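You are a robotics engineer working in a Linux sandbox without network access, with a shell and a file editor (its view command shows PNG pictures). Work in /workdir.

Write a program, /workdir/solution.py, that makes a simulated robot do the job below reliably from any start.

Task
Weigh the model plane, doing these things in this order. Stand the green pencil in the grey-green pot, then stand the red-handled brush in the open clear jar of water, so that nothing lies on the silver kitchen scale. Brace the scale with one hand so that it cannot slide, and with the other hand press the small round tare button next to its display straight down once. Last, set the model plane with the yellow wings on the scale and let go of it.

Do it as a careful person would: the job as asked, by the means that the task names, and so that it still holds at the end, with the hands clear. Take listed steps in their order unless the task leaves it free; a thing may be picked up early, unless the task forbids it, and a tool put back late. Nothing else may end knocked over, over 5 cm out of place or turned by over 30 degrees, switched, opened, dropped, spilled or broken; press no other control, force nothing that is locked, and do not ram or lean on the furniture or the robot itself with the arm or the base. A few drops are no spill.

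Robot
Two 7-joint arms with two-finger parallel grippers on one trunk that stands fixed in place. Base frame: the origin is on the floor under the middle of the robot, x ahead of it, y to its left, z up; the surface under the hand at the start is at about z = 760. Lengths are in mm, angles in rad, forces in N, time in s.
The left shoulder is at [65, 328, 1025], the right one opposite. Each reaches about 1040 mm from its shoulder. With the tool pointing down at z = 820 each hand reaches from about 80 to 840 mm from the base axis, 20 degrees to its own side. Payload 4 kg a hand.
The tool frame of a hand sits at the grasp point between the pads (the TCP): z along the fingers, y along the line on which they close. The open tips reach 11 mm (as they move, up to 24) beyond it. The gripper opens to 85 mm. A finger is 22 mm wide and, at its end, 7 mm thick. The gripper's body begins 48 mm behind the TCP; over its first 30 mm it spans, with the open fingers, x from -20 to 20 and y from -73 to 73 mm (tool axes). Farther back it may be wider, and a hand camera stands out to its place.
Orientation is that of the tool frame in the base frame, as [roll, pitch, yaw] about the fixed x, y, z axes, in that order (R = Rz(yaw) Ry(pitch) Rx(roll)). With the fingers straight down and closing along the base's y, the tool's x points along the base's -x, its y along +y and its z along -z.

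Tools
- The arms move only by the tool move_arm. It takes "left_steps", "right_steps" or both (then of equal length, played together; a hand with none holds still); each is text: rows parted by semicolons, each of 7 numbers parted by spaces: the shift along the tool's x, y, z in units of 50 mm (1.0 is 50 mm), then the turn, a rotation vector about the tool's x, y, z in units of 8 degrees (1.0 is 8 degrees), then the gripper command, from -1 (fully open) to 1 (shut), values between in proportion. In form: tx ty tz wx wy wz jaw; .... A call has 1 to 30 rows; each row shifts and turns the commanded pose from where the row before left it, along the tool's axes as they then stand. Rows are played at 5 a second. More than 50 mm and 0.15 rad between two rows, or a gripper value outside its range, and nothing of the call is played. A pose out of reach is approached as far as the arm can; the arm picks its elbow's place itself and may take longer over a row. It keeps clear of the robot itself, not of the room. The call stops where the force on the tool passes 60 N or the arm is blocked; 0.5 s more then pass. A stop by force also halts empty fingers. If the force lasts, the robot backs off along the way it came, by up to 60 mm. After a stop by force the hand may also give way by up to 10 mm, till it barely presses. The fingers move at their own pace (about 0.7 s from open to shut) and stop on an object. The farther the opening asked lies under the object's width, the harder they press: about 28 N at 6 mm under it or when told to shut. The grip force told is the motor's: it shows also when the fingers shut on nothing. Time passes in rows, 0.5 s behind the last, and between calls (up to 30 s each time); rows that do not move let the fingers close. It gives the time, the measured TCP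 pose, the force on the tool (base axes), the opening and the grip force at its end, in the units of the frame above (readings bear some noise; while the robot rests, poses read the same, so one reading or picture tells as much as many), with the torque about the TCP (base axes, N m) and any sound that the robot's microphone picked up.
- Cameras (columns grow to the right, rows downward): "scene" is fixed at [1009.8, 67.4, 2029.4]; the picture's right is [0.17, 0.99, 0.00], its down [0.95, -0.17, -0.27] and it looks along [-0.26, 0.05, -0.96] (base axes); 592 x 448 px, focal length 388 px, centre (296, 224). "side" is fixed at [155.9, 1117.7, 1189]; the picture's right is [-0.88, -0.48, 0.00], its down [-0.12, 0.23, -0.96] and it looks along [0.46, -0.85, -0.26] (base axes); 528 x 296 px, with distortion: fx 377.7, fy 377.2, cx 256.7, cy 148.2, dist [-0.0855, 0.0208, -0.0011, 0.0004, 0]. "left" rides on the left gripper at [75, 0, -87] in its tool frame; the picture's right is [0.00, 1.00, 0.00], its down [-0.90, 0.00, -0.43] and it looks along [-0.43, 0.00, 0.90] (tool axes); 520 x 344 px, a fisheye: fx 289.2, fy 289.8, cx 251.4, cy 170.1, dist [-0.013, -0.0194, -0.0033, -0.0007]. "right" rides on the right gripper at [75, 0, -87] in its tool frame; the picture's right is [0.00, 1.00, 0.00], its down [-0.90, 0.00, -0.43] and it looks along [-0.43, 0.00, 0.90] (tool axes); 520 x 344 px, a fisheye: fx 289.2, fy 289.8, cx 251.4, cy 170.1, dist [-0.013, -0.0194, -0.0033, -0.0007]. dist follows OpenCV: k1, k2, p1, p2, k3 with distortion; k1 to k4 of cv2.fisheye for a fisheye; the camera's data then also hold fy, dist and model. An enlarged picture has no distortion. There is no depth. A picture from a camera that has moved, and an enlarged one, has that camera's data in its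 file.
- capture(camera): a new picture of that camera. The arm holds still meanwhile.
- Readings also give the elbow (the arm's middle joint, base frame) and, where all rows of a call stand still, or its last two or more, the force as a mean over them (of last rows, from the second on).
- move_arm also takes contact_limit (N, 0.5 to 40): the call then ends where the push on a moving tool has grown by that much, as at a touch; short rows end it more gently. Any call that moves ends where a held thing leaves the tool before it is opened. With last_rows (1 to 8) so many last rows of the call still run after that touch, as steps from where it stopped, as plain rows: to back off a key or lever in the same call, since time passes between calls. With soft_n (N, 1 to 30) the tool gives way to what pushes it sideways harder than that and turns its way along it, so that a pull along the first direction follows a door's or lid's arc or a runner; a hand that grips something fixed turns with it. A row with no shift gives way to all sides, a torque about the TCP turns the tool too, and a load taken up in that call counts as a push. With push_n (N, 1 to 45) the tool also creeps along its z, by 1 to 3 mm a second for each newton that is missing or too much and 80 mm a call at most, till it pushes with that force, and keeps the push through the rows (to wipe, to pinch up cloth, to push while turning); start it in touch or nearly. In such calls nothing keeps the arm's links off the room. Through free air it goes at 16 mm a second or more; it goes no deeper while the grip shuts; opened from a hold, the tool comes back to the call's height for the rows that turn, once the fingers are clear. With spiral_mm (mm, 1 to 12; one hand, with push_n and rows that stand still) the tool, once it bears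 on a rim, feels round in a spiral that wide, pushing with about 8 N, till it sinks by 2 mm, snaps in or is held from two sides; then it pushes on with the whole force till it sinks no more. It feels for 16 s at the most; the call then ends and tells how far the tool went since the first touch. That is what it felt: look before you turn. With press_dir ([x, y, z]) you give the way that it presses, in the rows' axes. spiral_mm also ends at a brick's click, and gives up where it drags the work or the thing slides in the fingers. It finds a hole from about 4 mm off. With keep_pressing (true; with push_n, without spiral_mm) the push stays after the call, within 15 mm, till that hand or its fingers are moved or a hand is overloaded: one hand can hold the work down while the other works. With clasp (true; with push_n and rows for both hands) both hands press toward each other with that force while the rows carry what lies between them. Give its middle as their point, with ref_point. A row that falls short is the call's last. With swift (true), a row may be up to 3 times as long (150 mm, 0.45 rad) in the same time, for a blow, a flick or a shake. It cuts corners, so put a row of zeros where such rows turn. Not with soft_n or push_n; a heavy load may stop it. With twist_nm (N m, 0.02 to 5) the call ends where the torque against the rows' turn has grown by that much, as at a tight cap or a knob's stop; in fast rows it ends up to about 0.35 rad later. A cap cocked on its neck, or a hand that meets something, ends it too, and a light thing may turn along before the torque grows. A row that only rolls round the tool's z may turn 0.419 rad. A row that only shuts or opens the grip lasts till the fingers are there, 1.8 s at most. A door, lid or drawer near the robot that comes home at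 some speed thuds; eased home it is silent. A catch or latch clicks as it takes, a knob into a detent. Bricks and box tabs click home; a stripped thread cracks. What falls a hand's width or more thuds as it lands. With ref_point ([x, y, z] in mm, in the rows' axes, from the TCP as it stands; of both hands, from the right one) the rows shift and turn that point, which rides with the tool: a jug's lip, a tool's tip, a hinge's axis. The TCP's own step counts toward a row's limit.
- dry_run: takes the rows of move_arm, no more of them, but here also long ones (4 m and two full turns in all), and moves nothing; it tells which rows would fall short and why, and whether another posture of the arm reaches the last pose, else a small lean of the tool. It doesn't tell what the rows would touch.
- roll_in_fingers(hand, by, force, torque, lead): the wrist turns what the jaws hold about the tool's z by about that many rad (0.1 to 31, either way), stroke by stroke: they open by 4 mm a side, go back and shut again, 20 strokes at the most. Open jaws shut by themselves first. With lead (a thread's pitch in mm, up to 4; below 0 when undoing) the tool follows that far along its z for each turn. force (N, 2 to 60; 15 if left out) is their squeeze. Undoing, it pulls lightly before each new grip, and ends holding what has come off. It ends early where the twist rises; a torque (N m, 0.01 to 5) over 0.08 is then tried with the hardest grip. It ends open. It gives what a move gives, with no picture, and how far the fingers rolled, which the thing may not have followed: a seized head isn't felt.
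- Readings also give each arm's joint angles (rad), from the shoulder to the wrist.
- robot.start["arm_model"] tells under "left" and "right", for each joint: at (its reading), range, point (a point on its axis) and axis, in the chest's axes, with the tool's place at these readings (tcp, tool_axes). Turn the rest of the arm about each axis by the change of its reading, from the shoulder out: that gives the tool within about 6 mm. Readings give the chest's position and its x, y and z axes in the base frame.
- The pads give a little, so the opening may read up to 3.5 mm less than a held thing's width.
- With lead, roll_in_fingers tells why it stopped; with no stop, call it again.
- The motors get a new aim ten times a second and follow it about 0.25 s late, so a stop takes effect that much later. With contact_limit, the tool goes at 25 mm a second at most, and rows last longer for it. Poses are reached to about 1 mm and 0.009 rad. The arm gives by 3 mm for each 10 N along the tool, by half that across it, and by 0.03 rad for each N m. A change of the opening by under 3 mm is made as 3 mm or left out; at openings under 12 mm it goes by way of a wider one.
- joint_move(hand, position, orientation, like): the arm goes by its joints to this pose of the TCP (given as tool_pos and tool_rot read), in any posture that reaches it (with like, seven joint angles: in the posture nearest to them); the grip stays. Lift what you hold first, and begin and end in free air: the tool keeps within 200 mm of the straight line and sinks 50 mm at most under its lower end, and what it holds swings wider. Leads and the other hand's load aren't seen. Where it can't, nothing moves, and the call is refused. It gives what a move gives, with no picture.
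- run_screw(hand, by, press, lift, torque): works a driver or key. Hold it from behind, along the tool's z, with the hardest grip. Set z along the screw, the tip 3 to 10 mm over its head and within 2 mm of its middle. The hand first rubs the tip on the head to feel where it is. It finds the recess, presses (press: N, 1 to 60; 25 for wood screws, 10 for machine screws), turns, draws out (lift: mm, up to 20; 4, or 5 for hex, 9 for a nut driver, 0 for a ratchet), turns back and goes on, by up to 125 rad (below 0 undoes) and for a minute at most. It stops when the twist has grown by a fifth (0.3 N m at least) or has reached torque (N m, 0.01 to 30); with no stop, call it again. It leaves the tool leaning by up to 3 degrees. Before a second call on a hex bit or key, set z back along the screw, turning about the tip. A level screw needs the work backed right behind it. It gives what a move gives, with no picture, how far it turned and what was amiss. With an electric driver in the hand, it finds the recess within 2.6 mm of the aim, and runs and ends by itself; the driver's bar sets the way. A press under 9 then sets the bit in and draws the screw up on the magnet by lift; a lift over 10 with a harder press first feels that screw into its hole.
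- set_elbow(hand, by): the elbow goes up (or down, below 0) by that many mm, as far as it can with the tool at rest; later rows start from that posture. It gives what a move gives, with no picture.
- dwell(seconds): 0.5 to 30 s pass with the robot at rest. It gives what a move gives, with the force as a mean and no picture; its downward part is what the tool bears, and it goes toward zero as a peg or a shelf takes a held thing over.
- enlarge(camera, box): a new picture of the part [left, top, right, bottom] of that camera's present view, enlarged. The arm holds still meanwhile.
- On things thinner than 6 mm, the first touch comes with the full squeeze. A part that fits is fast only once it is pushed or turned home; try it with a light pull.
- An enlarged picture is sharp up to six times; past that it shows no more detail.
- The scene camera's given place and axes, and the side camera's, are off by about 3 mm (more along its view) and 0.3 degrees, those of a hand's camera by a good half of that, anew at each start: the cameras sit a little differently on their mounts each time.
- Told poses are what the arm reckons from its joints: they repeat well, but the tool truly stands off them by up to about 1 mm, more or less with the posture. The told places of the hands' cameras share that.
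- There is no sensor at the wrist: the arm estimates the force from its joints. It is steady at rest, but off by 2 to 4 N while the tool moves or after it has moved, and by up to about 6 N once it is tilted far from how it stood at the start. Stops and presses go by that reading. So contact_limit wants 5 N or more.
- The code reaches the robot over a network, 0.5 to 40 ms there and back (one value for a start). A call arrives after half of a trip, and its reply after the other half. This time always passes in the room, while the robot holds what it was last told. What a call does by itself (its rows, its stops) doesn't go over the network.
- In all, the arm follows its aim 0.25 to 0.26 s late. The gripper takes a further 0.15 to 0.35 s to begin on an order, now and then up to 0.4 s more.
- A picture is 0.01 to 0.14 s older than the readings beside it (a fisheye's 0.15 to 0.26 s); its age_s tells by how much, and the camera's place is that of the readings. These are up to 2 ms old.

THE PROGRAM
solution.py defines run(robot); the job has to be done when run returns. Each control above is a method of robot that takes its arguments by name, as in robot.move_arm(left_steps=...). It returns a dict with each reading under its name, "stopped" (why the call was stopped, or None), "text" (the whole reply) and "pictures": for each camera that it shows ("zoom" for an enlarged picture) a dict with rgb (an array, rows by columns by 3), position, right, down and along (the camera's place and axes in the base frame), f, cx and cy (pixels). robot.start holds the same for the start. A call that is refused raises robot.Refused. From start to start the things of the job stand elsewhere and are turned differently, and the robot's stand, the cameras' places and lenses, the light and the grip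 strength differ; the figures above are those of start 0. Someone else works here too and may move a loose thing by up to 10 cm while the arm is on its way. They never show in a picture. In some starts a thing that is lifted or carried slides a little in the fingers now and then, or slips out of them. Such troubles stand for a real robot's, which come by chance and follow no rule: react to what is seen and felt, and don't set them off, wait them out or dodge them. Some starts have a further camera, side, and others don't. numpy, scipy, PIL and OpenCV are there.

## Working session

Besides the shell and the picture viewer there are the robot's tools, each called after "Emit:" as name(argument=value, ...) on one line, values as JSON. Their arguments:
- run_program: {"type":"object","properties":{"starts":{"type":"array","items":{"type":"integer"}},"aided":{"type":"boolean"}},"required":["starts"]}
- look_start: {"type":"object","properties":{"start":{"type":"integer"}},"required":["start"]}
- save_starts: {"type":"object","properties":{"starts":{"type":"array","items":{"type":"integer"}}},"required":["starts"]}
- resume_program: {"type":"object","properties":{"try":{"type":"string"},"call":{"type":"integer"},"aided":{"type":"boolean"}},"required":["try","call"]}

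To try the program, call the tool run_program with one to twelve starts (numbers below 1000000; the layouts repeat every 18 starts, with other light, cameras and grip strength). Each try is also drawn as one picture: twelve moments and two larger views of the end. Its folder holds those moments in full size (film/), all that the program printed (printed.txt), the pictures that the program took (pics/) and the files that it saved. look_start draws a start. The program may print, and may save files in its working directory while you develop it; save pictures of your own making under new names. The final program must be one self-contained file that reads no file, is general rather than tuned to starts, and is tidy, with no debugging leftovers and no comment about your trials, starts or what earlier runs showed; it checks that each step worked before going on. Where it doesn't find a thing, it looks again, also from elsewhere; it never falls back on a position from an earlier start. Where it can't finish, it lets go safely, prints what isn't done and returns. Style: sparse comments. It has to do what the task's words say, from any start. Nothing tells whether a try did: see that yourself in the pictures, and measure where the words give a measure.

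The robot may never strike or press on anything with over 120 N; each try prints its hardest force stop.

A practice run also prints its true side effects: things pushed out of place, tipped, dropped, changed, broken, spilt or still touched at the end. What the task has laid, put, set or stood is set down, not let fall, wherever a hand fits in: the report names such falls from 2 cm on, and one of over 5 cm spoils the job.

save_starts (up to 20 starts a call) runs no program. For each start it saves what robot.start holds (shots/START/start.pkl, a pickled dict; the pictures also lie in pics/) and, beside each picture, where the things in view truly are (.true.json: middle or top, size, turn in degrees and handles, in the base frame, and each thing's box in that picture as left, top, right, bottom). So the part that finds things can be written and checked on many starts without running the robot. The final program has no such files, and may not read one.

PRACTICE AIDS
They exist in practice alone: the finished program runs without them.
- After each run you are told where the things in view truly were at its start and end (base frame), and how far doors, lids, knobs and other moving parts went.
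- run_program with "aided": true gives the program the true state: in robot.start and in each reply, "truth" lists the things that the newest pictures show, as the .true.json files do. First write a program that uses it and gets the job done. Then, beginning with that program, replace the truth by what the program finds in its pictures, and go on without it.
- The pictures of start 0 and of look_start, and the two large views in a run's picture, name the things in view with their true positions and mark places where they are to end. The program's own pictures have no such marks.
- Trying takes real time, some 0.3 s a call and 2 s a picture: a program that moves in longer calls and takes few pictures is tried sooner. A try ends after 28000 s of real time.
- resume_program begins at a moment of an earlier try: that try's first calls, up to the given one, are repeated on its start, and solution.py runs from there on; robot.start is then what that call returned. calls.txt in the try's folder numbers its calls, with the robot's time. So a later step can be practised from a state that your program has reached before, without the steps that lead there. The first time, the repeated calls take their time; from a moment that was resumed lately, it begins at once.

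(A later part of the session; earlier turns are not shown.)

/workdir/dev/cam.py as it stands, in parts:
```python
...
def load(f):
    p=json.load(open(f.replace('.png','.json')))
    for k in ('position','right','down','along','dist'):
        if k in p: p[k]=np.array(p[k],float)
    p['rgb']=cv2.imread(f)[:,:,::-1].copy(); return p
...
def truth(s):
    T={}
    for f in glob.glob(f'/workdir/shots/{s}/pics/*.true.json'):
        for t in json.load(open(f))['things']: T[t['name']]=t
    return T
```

View /workdir/view/a.png

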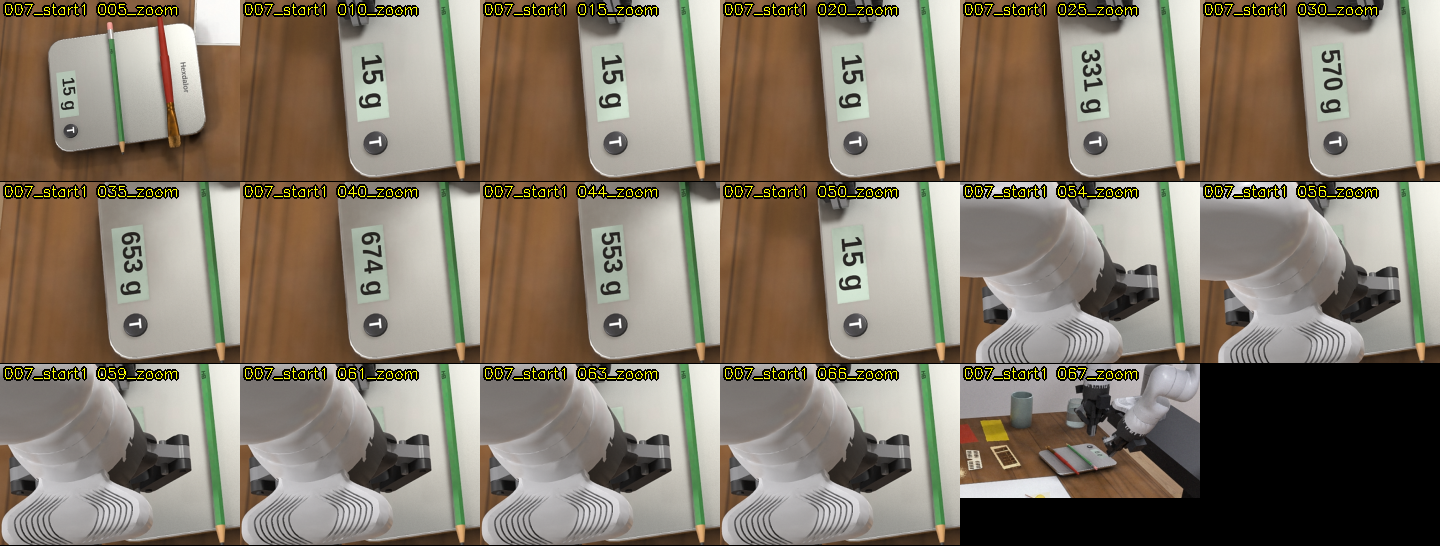

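```bash
cd /workdir
cat > dev/a_motion.py <<'E'
"""Weigh the model plane: clear the scale, tare it while bracing it, set the plane on it."""
from collections import namedtuple
from itertools import product

import cv2
import numpy as np
from scipy.spatial.transform import Rotation

TABLE = 760.0
EAST, NORTH, UP = np.eye(3)
HANDS = ("left", "right")
OTHER = {"left": "right", "right": "left"}
WIDE_OPEN = 85.0
FINGERTIP = np.array([0.0, 0.0, 24.2])
# Spheres (x, y, z, radius) round the hand in the tool frame: camera, knuckles, body, wrist.
HAND_SPHERES = np.array([
    [75, 0, -95, 30], [0, 45, -42, 28], [0, -45, -42, 28], [0, 0, -95, 45],
    [0, 0, -160, 50], [45, 0, -175, 45], [0, 0, -235, 50]], float)
TRUNK = (0.0, 0.0, 70.0, 2200.0)


class Trouble(Exception):
    """A step did not go as planned."""


# ---------------------------------------------------------------- geometry

def unit(v):
    return np.asarray(v, float) / np.linalg.norm(v)


def heading(angle):
    return np.array([np.cos(angle), np.sin(angle), 0.0])


def bearing(v):
    return float(np.arctan2(v[1], v[0]))


def at_height(point, z):
    return np.array([point[0], point[1], z], float)


def apart(a, b):
    return float(np.hypot(a[0] - b[0], a[1] - b[1]))


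def turn(axis, angle):
    return Rotation.from_rotvec(np.asarray(axis) * angle).as_matrix()


def circle(count):
    return np.arange(count) * 2 * np.pi / count


def leaning(azimuth, tilt, roll=0.0):
    """Tool axes with the fingers tilted toward azimuth; at roll 0 the camera is on that side."""
    return Rotation.from_euler("ZYZ", [azimuth, np.pi - tilt, np.pi + roll]).as_matrix()


class Pose(namedtuple("Pose", "p R")):
    @classmethod
    def placing(cls, local, target, R):
        """The pose with axes R that brings the point `local` of its frame to `target`."""
        return cls(np.asarray(target, float) - R @ local, R)

    @classmethod
    def flat(cls, p, yaw):
        return cls(np.asarray(p, float), turn(UP, yaw))

    @property
    def yaw(self):
        return bearing(self.R[:, 0])

    def shifted(self, by):
        return Pose(self.p + by, self.R)

    def raised_to(self, z):
        return self.shifted(UP * max(0.0, z - self.p[2]))

    def world(self, local):
        return np.asarray(local, float) @ self.R.T + self.p

    def local(self, point):
        return (np.asarray(point, float) - self.p) @ self.R

    def twist_to(self, other):
        return Rotation.from_matrix(self.R.T @ other.R).as_rotvec()

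    def near(self, other, mm, rad):
        return (np.linalg.norm(self.p - other.p) < mm
                and np.linalg.norm(self.twist_to(other)) < rad)


def spheres(points, radius):
    points = np.reshape(points, (-1, 3))
    return np.column_stack([points, np.broadcast_to(radius, len(points))])


def gap_to_posts(balls, posts):
    """Least gap between spheres and upright cylinders given as (x, y, radius, top)."""
    posts = np.asarray(posts, float)
    side = np.linalg.norm(balls[:, None, :2] - posts[:, :2], axis=2) - posts[:, 2]
    above = balls[:, None, 2] - posts[:, 3]
    return float((np.hypot(side.clip(0), above.clip(0)) - balls[:, 3:]).min())


def gap_between(a, b):
    return float((np.linalg.norm(a[:, None, :3] - b[:, :3], axis=2) - a[:, 3:] - b[:, 3]).min())


def gap_to_sight(balls, eye, points):
    """Least gap between spheres and the lines of sight from the eye to the points."""
    rays = np.reshape(points, (-1, 3)) - eye
    offset = balls[:, None, :3] - eye
    share = ((offset * rays).sum(2) / (rays ** 2).sum(1)).clip(0, 1)
    return float((np.linalg.norm(offset - share[..., None] * rays, axis=2) - balls[:, 3:]).min())


def ring(centre, radius, count=8):
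    return np.array([centre + radius * heading(a) for a in circle(count)])


# ---------------------------------------------------------------- the arms

class Chain:
    """Kinematics of one arm."""

    def __init__(self, start, hand):
        model = start["arm_model"][hand]
        chest = Pose(np.array(start["chest position"]), np.array(start["chest axes"]).T)
        self.at = np.array(model["at"])
        self.low, self.high = np.array(model["range"]).T
        self.low[3] += 0.2
        self.points = chest.world(model["point"])
        self.axes = np.array([unit(chest.R @ a) for a in model["axis"]])
        self.tool = Pose(chest.world(model["tcp"]), chest.R @ np.array(model["tool_axes"]).T)
        self.upright, points, axes = self.forward(np.zeros(7))
        self.signs = np.sign(axes.sum(1))
        self.shoulder = at_height(points[0], points[1, 2])
        self.lengths = np.diff([*points[1::2, 2], self.upright.p[2]])

    def forward(self, q):
        """The tool's pose and each joint's point and axis."""
        R, shift, points, axes = np.eye(3), np.zeros(3), [], []
        turns = Rotation.from_rotvec(self.axes * (q - self.at)[:, None]).as_matrix()
        for point, axis, step in zip(self.points, self.axes, turns):
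            points.append(R @ point + shift)
            axes.append(R @ axis)
            R = R @ step
            shift = points[-1] - R @ point
        return Pose(R @ self.tool.p + shift, R @ self.tool.R), np.array(points), np.array(axes)

    def posture(self, pose, bend):
        """Joint angles with the elbow up and the wrist bent to one side (+1 or -1), or None."""
        upper, fore, hand = self.lengths
        wrist = pose.p - hand * pose.R[:, 2] - self.shoulder
        cosine = (wrist @ wrist - upper ** 2 - fore ** 2) / (2 * upper * fore)
        if abs(cosine) > 1:
            return None
        swing, elbow = bearing(wrist), np.arccos(cosine)
        lift = (np.arctan2(np.hypot(*wrist[:2]), wrist[2])
                - np.arctan2(fore * np.sin(elbow), upper + fore * cosine))
        M = Rotation.from_euler("ZY", [swing, lift + elbow]).as_matrix().T @ pose.R @ self.upright.R.T
        q = self.signs * [swing, lift, 0.0, elbow, np.arctan2(bend * M[1, 2], bend * M[0, 2]),
                          bend * np.arccos(M[2, 2].clip(-1, 1)),
                          np.arctan2(bend * M[2, 1], -bend * M[2, 0])]
        return q if self.margin(q) > 0.1 and abs(swing) < 1.75 else None

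    def margin(self, q):
        return float(min((q - self.low).min(), (self.high - q).min()))

    def follow(self, q, pose):
        """The joint angles that a straight move from q to the pose roughly ends in."""
        for _ in range(25):
            now, points, axes = self.forward(q)
            error = np.r_[(pose.p - now.p) / 300, now.R @ now.twist_to(pose)]
            J = np.vstack([np.cross(axes, now.p - points).T / 300, axes.T])
            q = q + 0.3 * J.T @ np.linalg.solve(J @ J.T + 0.003 * np.eye(6), error)
        return q

    def body(self, q, opening, load=()):
        """Spheres round the hand, the arm's links, the fingers and the points of a load."""
        pose, points, _ = self.forward(q)
        fingers = [[0, side * (opening / 2 + 4), z] for side in (1, -1) for z in (-12, 10)]
        return np.vstack([spheres(pose.world(HAND_SPHERES[:, :3]), HAND_SPHERES[:, 3]),
                          spheres(np.linspace(points[5], points[3], 6), 55),
                          spheres(np.linspace(points[3], points[1], 7), 58),
                          spheres(pose.world([*fingers, *load]), 14)])


Plan = namedtuple("Plan", "cost hand bend poses body")


def cheapest(plans):
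    return sorted((plan for plan in plans if plan), key=lambda plan: plan.cost)


class Arms:
    """Moves the two arms, clear of each other and of the things that stand on the table."""

    def __init__(self, robot):
        self.robot = robot
        self.readings = dict(robot.start)
        self.chain = {hand: Chain(robot.start, hand) for hand in HANDS}
        self.aim = {hand: self.pose(hand) for hand in HANDS}
        self.asked = dict.fromkeys(HANDS, WIDE_OPEN)
        self.load = dict.fromkeys(HANDS, ())
        self.parked = dict.fromkeys(HANDS, False)
        self.posts = {"trunk": TRUNK}

    def pose(self, hand):
        return Pose(np.array(self.readings[hand + "_tool_pos"], float),
                    Rotation.from_euler("xyz", self.readings[hand + "_tool_rot"]).as_matrix())

    def joints(self, hand):
        return np.array(self.readings[hand + "_joint angles"], float)

    def lift_force(self, hand):
        return self.readings[hand + "_contact_force"][2]

    def opening(self, hand):
        return self.readings[hand + "_opening"]

    def squeeze(self, hand):
        return self.readings[hand + "_grip_force"]

    def holds(self, hand):
        return self.opening(hand) > 1.5 and self.squeeze(hand) > 3

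    def body(self, hand):
        return self.chain[hand].body(self.joints(hand), self.asked[hand], self.load[hand])

    def note(self, reply):
        self.readings.update(reply)
        return reply

    def wait(self, seconds):
        return self.note(self.robot.dwell(seconds=seconds))

    def play(self, hand, poses, step=40.0, rest=0, **options):
        """Straight moves through the poses at `step` mm a row, then `rest` still rows."""
        rows, jaw, here = [], 1 - 2 * self.asked[hand] / WIDE_OPEN, self.aim[hand]
        for goal in poses:
            shift, twist = goal.p - here.p, here.twist_to(goal)
            count = int(max(np.linalg.norm(shift) / step, np.linalg.norm(twist) / 0.11)) + 1
            for i in range(count):
                R = here.R @ turn(twist, i / count)
                rows.append([*(shift @ R / count / 50), *(np.degrees(twist) / count / 8), jaw])
            here = goal
        rows += [[0] * 6 + [jaw]] * rest
        for first in range(0, len(rows), 30):
            text = "; ".join(" ".join(f"{x:.5f}" for x in row) for row in rows[first:first + 30])
            reply = self.note(self.robot.move_arm(**{hand + "_steps": text}, **options))
            if reply["stopped"]:
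                break
        lost = reply["stopped"] or not here.near(self.pose(hand), 8, 0.04)
        self.aim[hand] = self.pose(hand) if lost else here
        self.parked[hand] &= not poses
        return reply

    def confirm(self, hand, reply, goal):
        if len(self.load[hand]) and not self.holds(hand):
            raise Trouble("it slipped out of the fingers")
        if not goal.near(self.pose(hand), 8, 0.04):
            raise Trouble(f"the {hand} arm did not get there ({reply['stopped'] or 'out of reach'})")

    def move(self, hand, *poses, **options):
        self.confirm(hand, self.play(hand, poses, **options), poses[-1])

    def nudge(self, hand, by, **options):
        return self.play(hand, [self.aim[hand].shifted(by)], **options)

    def grip(self, hand, opening):
        if opening != self.asked[hand]:
            self.asked[hand] = opening
            self.play(hand, [], rest=2)

    def release(self, hand, opening):
        self.load[hand] = ()
        self.grip(hand, opening)

    def touch_down(self, hand, depth):
        """Sinks in small steps until the hand is borne; the aim is left where it just touches."""
        free = self.lift_force(hand)
        lag = self.pose(hand).p[2] - self.aim[hand].p[2]
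        for _ in range(int(np.ceil(depth / 2.5))):
            self.nudge(hand, -2.5 * UP, rest=2)
            held_up = self.pose(hand).p[2] - self.aim[hand].p[2] - lag
            push = self.lift_force(hand) - free
            if (held_up > 1.2 and push > 2.5) or push > 7:
                return self.aim[hand].shifted(UP * max(held_up, 0.0))
        return None

    def plan(self, hand, poses, opening, beside=None, skip=None):
        """The better posture for a run of poses near each other, or None if neither is clear."""
        chain, plans = self.chain[hand], []
        posts = [post for name, post in self.posts.items() if name != skip]
        for bend in (1, -1):
            qs = [chain.posture(pose, bend) for pose in poses]
            if any(q is None for q in qs) or np.abs(np.diff(qs, axis=0)).max(initial=0) > 1.7:
                continue
            body = np.vstack([chain.body(q, opening) for q in qs])
            bulk = body[body[:, 3] > 20]
            gaps = [gap_to_posts(body, posts), (bulk[:, 2] - bulk[:, 3]).min() - TABLE - 15]
            if beside is not None:
                gaps.append(gap_between(body, beside) - 15)
            if min(gaps) > 3:
                cost = (2 * np.exp(-min(map(chain.margin, qs)) / 0.25)
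                        + 2 * np.exp(-min(abs(q[5]) for q in qs) / 0.3)
                        + 2 * np.exp(-np.array(gaps) / 25).sum()
                        + 0.1 * np.abs(qs[0] - self.joints(hand)).max())
                plans.append(Plan(cost, hand, bend, poses, body))
        return next(iter(cheapest(plans)), None)

    def way_is_clear(self, hand, first, last):
        chain, other = self.chain[hand], self.body(OTHER[hand])
        gaps, heights = [], []
        for q in np.linspace(first, last, 30):
            body = chain.body(q, self.asked[hand], self.load[hand])
            heights.append(chain.forward(q)[0].p[2])
            gaps.append([gap_to_posts(body, list(self.posts.values())) - 25,
                         (body[:, 2] - body[:, 3]).min() - TABLE - 85,
                         gap_between(body, other) - 20])
        return np.min(gaps) > 0 and min(heights) > min(heights[0], heights[-1]) - 45

    def travel(self, hand, pose, bend):
        """Rises as far as need be, swings over by the joints and comes down on the pose."""
        chain, here = self.chain[hand], self.aim[hand]
        for rise, drop in sorted(product(range(0, 301, 50), repeat=2), key=sum):
            start, end = here.shifted(UP * rise), pose.shifted(UP * drop)
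            last = chain.posture(end, bend)
            if last is None:
                continue
            first = chain.follow(self.joints(hand), start)
            if chain.forward(first)[0].near(start, 5, 0.03) and self.way_is_clear(hand, first, last):
                break
        else:
            return False
        if rise:
            self.move(hand, start)
        try:
            reply = self.note(self.robot.joint_move(
                hand=hand, position=end.p.tolist(), like=last.tolist(),
                orientation=Rotation.from_matrix(end.R).as_euler("xyz").tolist()))
        except self.robot.Refused:
            return False
        self.parked[hand] = False
        self.aim[hand] = end if end.near(self.pose(hand), 4, 0.02) else self.pose(hand)
        self.confirm(hand, reply, end)
        if drop:
            self.move(hand, pose)
        return True

    def take_up(self, plans, purpose):
        """Goes to the first pose of the best plan that there is a way to."""
        for plan in cheapest(plans)[:8]:
            if self.travel(plan.hand, plan.poses[0], plan.bend):
                return plan
        raise Trouble(f"no arm can get into place to {purpose}")

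    def park(self, hand):
        """Swings the arm to its own side, out of the cameras' view of the table."""
        if self.parked[hand]:
            return
        chain = self.chain[hand]
        swing = np.sign(chain.shoulder[1]) * 1.3 * chain.signs[0]
        roll = self.joints(hand)[6]
        for lift, last in product((0.1, -0.15), (roll - roll.clip(-1.2, 1.2), roll.clip(-2.6, 2.6))):
            pose = chain.forward(np.array([swing, lift, 0, 1.6, 0, 1.5, last]))[0]
            if self.travel(hand, pose, 1):
                self.parked[hand] = True
                return
        raise Trouble(f"the {hand} arm has no clear way to its side")

    def viewpoints(self, hand, points, beside, across=None):
        """Plans from which the hand's camera sees the points, facing the plane `across` if given."""
        target, plans = (points.min(0) + points.max(0)) / 2, []
        others = [post for post in self.posts.values() if apart(post, target) > 45]
        slopes = (0.5, 0.75) if across is not None else (0.75, 1.05, 1.35)
        for azimuth, slope, distance in product(circle(24), slopes, (300, 400, 520)):
            sight = leaning(azimuth, np.pi / 2 - slope)[:, 2]
            eye = target - distance * sight
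            facing = 1.0 if across is None else abs(sight @ across)
            rays = spheres(np.linspace(eye, points, 16), 5)
            if (facing < 0.5 or eye[0] > target[0] + 60 or gap_to_posts(rays, others) < 0
                    or gap_to_sight(beside, eye, points) < 0):
                continue
            for roll, squint in product(circle(8), (0.25, 0.5)):
                R = leaning(azimuth, np.pi / 2 - slope, roll) @ turn(NORTH, squint)
                plan = self.plan(hand, [Pose.placing(HAND_SPHERES[0, :3], eye, R)], WIDE_OPEN, beside)
                if plan and gap_to_sight(plan.body[1:], eye, points) > 0:
                    plans.append(plan._replace(cost=plan.cost + distance / 400 - 1.5 * facing))
        return cheapest(plans)


E
cat > dev/test_plan.py <<'E'
import pickle,time,sys
sys.path.insert(0,'/workdir/dev')
exec(open('/workdir/dev/a_motion.py').read())
from cam import truth
np.set_printoptions(precision=2,suppress=True,linewidth=170)
class Fake:
    Refused=KeyError
    def __init__(s,k): s.start=pickle.load(open(f'/workdir/shots/{k}/start.pkl','rb'))
for k in range(18):
    A=Arms(Fake(k)); T=truth(k)
    for n,v,g,top in (('pencil','brush pot',142,870),('dope brush','rinsing jar',155,848)):
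        c=np.array(T[v]['centre']); pc=T['brush pot']['centre']; jc=T['rinsing jar']['centre']
        A.posts.update(pot=(pc[0],pc[1],38,870),jar=(jc[0],jc[1],34,848))
        if g==155: A.posts['pencil']=(pc[0],pc[1],65,940)
        a=np.radians(T[n]['yaw']); tip=np.array(T[n]['centre'])+heading(a)*T[n]['size'][0]/2
        P=Pose.placing([-11,0,24.2],at_height(tip-heading(a)*g,778),leaning(a,.35))
        t0=time.time()
        pk={h:A.plan(h,[P.shifted(UP*120),P],30) for h in HANDS}
        lt=P.local(tip); ps=[]
        for az in circle(24):
            R=leaning(az,np.pi/2-.35-.21,np.pi)
            ps.append(A.plan('left',[Pose.placing(lt,at_height(c,z),R) for z in (top+45,770)],10))
        b=cheapest(ps)[0]; t1=time.time()
        pts=np.vstack([ring(at_height(c,top),35,4),b.poses[0].world(np.linspace(lt,[-11,0,24],4)[:3])])
        vs=A.viewpoints('right',pts,b.body[:len(b.body)//2],b.poses[0].R[:,1])
        print(k,n[:4],[p and round(p.cost,2) for p in pk.values()],len(cheapest(ps)),round(b.cost,2),round(np.degrees(bearing(b.poses[0].R[:,2]))),A.chain['left'].posture(b.poses[0],b.bend),len(vs),vs and (round(vs[0].cost,2),vs[0].poses[0].p.round(),A.chain['right'].posture(vs[0].poses[0],vs[0].bend)),round(time.time()-t1,1))
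q=A.chain['right'].posture(vs[0].poses[0],vs[0].bend); f=A.chain['right'].forward(q)[0]; print(f.p-vs[0].poses[0].p,f.twist_to(vs[0].poses[0]))
q=A.chain['left'].posture(b.poses[0],b.bend); f=A.chain['left'].forward(q)[0]; print(f.p-b.poses[0].p,f.twist_to(b.poses[0]), leaning(0,.3))
E
python3 dev/test_plan.py | sed 's/np.float64//g; s/array//g'
```

```text
0 penc [(2.22), None] 8 1.43 -120 [ 0.26  0.46  0.    1.72 -0.97  1.45 -0.92] 25 ((0.41), ([ 409., -170., 1032.]), ([-0.24,  0.5 , -0.  ,  1.82, -0.88,  1.55,  2.45])) 0.1
0 dope [(1.53), None] 9 0.53 15 [1.17 0.71 0.   1.29 1.1  1.23 1.26] 167 ((-0.01), ([ 488., -303.,  981.]), ([-0.61,  0.73, -0.  ,  1.82, -1.05,  1.53,  1.9 ])) 0.3
1 penc [(1.12), (1.19)] 7 1.27 -15 [1.14 0.87 0.   0.95 1.04 0.86 1.74] 217 ((0.01), ([ 473., -469.,  986.]), ([-0.99,  0.79, -0.  ,  1.75, -1.05,  1.61,  2.61])) 0.3
1 dope [(0.88), (1.46)] 7 0.69 -105 [ 0.75  0.63  0.    1.44  1.92 -0.92  1.82] 72 ((0.46), ([ 188., -269., 1127.]), ([ 1.1 , -0.61, -0.  ,  2.02,  0.29,  1.59,  2.07])) 0.2
2 penc [(2.52), (1.5)] 8 1.35 -15 [1.31 0.86 0.   0.97 1.07 0.99 1.62] 180 ((0.11), ([ 347., -477.,  999.]), ([-1.32,  0.6 , -0.  ,  2.06, -0.9 ,  1.55,  2.04])) 0.3
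2 dope [(1.92), None] 5 1.63 -45 [1.3  0.48 0.   1.73 1.6  0.43 1.24] 199 ((0.22), ([ 260., -441.,  968.]), ([-1.44,  0.71, -0.  ,  2.11,  2.51, -1.58, -0.19])) 0.3
3 penc [(2.31), (1.13)] 10 1.19 0 [1.22 0.83 0.   1.02 1.08 1.13 1.5 ] 179 ((0.03), ([ 443., -414.,  999.]), ([-0.94,  0.66, -0.  ,  1.89, -0.99,  1.56,  1.92])) 0.3
3 dope [(1.79), (1.22)] 1 2.84 0 [1.35 1.16 0.   0.36 0.99 1.41 1.74] 99 ((0.45), ([ 344., -493.,  981.]), ([-1.33,  0.66, -0.  ,  2.02, -0.88,  1.54,  2.06])) 0.2
4 penc [(1.05), (2.19)] 5 1.65 -90 [ 1.01  0.91  0.    0.87  2.26 -0.63  1.09] 134 ((0.21), ([ 252., -557., 1029.]), ([-1.68,  0.41, -0.  ,  2.03,  2.37, -1.57,  0.89])) 0.2
4 dope [(0.79), None] 8 0.67 -120 [ 0.69  0.57  0.    1.56  1.99 -1.16  1.99] 30 ((0.8), ([ 302., -350., 1050.]), ([-0.84,  0.2 , -0.  ,  2.  , -0.57,  1.61,  1.17])) 0.1
5 penc [(1.12), None] 6 1.67 -30 [1.09 0.95 0.   0.78 0.83 0.66 2.1 ] 258 ((-0.04), ([ 463., -515.,  999.]), ([-1.09,  0.7 , -0.  ,  1.8 , -1.08,  1.54,  1.84])) 0.3
5 dope [(0.84), None] 6 0.92 -105 [ 0.85  0.86  0.    1.    2.06 -0.92  1.51] 125 ((0.29), ([ 218., -330., 1127.]), ([ 0.37, -0.61, -0.  ,  2.02,  0.19,  1.47,  2.51])) 0.2
6 penc [(1.29), (1.7)] 10 1.16 0 [1.27 0.82 0.   1.05 1.08 1.17 1.46] 170 ((0.06), ([ 413., -418.,  999.]), ([-1.  ,  0.64, -0.  ,  1.94, -0.94,  1.57,  1.96])) 0.3
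6 dope [(0.94), (1.46)] 5 1.59 -105 [ 0.4   0.78  0.    1.16  2.07 -1.26  1.82] 101 ((-0.01), ([ 407.,  -70., 1025.]), ([ 1.04,  0.29, -0.  ,  1.76,  0.63,  1.17,  1.31])) 0.2
7 penc [(0.73), (1.35)] 4 1.82 -30 [1.23 1.07 0.   0.52 0.82 0.86 2.1 ] 202 ((0.03), ([ 353., -547.,  999.]), ([-1.44,  0.6 , -0.  ,  2.05, -1.02,  1.5 ,  1.99])) 0.3
7 dope [(0.67), None] 8 0.5 0 [1.11 0.82 0.   1.07 1.1  1.02 1.52] 207 ((0.24), ([ 504., -442., 1068.]), ([-0.74,  0.28, -0.  ,  1.75, -0.83,  1.22, -0.16])) 0.3
8 penc [(1.48), (1.07)] 8 1.3 -105 [ 0.68  0.69  0.    1.29  1.99 -1.01  1.74] 112 ((0.33), ([ 235., -266., 1145.]), ([ 0.69, -0.52, -0.  ,  1.94,  0.2 ,  1.48,  2.46])) 0.2
8 dope [(1.19), (1.05)] 1 1.81 -30 [1.24 1.05 0.   0.59 0.85 0.83 2.05] 218 ((0.17), ([ 446., -580., 1020.]), ([-1.04,  0.48, -0.  ,  1.61, -0.75,  1.38,  0.08])) 0.3
9 penc [(0.65), None] 9 1.16 0 [1.16 0.8  0.   1.08 1.09 1.07 1.5 ] 191 ((0.01), ([ 473., -390.,  999.]), ([-0.85,  0.66, -0.  ,  1.89, -1.07,  1.52,  1.89])) 0.3
9 dope [(0.62), None] 5 0.92 -105 [ 0.94  0.95  0.    0.81  2.14 -0.9   1.35] 105 ((0.35), ([ 210., -344., 1127.]), ([ 0.48, -0.6 , -0.  ,  2.01,  0.27,  1.55,  2.15])) 0.2
10 penc [(1.67), (1.18)] 5 1.58 -30 [1.11 0.96 0.   0.76 0.84 0.69 2.09] 253 ((0.01), ([ 449., -526.,  999.]), ([-1.13,  0.71, -0.  ,  1.78, -1.05,  1.56,  1.84])) 0.3
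10 dope [(1.24), (1.33)] 9 0.54 0 [0.96 0.76 0.   1.19 1.15 0.87 1.53] 220 ((0.23), ([ 631., -387., 1068.]), ([-0.49,  0.56, -0.  ,  1.3 , -0.79,  1.35, -0.28])) 0.3
11 penc [(1.49), None] 10 1.15 -90 [ 0.35  0.73  0.    1.23 -1.12  1.08 -1.4 ] 321 ((-0.01), ([ 453.,  -81., 1043.]), ([ 0.9 ,  0.21, -0.  ,  1.8 ,  0.64,  0.99,  1.66])) 0.4
11 dope [(1.28), None] 11 0.99 -15 [ 1.25  0.46  0.    1.76 -1.77 -0.8  -1.97] 232 ((0.02), ([ 408., -333.,  981.]), ([-0.78,  0.68, -0.  ,  1.96, -0.9 ,  1.55,  2.02])) 0.3
12 penc [(1.1), (1.55)] 8 1.23 -15 [1.2  0.77 0.   1.14 1.12 0.86 1.59] 221 ((0.06), ([ 440., -454.,  999.]), ([-0.99,  0.71, -0.  ,  1.78, -0.95,  1.62,  1.88])) 0.3
12 dope [(1.18), (1.66)] 12 0.5 15 [1.03 0.62 0.   1.46 1.17 1.09 1.24] 175 ((0.22), ([ 554., -290., 1068.]), ([-0.36,  0.32, -0.  ,  1.69, -0.85,  1.16, -0.25])) 0.3
13 penc [(0.9), (2.19)] 8 1.33 -120 [ 0.56  0.67  0.    1.34  2.07 -1.31  1.93] 56 ((0.56), ([ 201., -182., 1145.]), ([ 1.28, -0.39, -0.  ,  1.88,  0.31,  1.55,  1.87])) 0.2
13 dope [(0.7), None] 5 1.18 -45 [1.22 0.93 0.   0.84 0.78 0.54 2.2 ] 209 ((-0.03), ([ 305., -560.,  981.]), ([-1.56,  0.65, -0.  ,  2.03, -0.91,  1.53,  2.05])) 0.3
14 penc [(2.22), None] 7 1.31 -120 [ 0.85  0.66  0.    1.36  1.99 -1.08  1.82] 27 ((0.92), ([ 322., -410., 1077.]), ([-0.55,  0.07, -0.  ,  1.74, -0.22,  1.57, -0.74])) 0.2
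14 dope [(1.47), None] 4 0.79 -90 [ 0.79  0.81  0.    1.09  2.05 -0.73  1.45] 219 ((0.31), ([ 299., -300., 1127.]), ([ 0.36, -0.39, -0.  ,  1.94,  0.19,  1.33,  2.5 ])) 0.3
15 penc [(1.37), None] 5 1.64 -90 [ 0.93  0.9   0.    0.88  2.21 -0.69  1.19] 178 ((0.32), ([ 294., -525., 1029.]), ([-1.57,  0.35, -0.  ,  2.13,  2.28, -1.49,  0.88])) 0.2
15 dope [(0.98), None] 8 0.93 -105 [ 0.69  0.83  0.    1.06  2.04 -1.05  1.63] 159 ((0.23), ([ 279., -250., 1127.]), ([ 0.7 , -0.37, -0.  ,  1.93,  0.27,  1.4 ,  2.16])) 0.3
16 penc [(1.66), None] 7 1.34 -120 [ 0.55  0.56  0.    1.54  2.06 -1.28  2.02] 40 ((0.6), ([ 362., -316., 1042.]), ([-0.66,  0.4 , -0.  ,  1.88, -0.69,  1.64,  1.87])) 0.2
16 dope [(1.12), None] 3 1.36 -135 [ 0.78  1.05  0.    0.58  2.13 -1.54  1.63] 100 ((0.29), ([ 291., -197., 1025.]), ([ 1.08,  0.1 , -0.  ,  2.  ,  0.48,  1.4 ,  0.84])) 0.2
17 penc [(0.94), None] 10 1.23 0 [1.27 0.84 0.   0.99 1.07 1.18 1.49] 171 ((0.07), ([ 418., -428.,  999.]), ([-1.  ,  0.66, -0.  ,  1.9 , -0.94,  1.59,  1.94])) 0.3Traceback (most recent call last):
  File "/workdir/dev/test_plan.py", line 23, in <module>
    b=cheapest(ps)[0]; t1=time.time()
      ~~~~~~~~~~~~^^^
IndexError: list index out of range
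```

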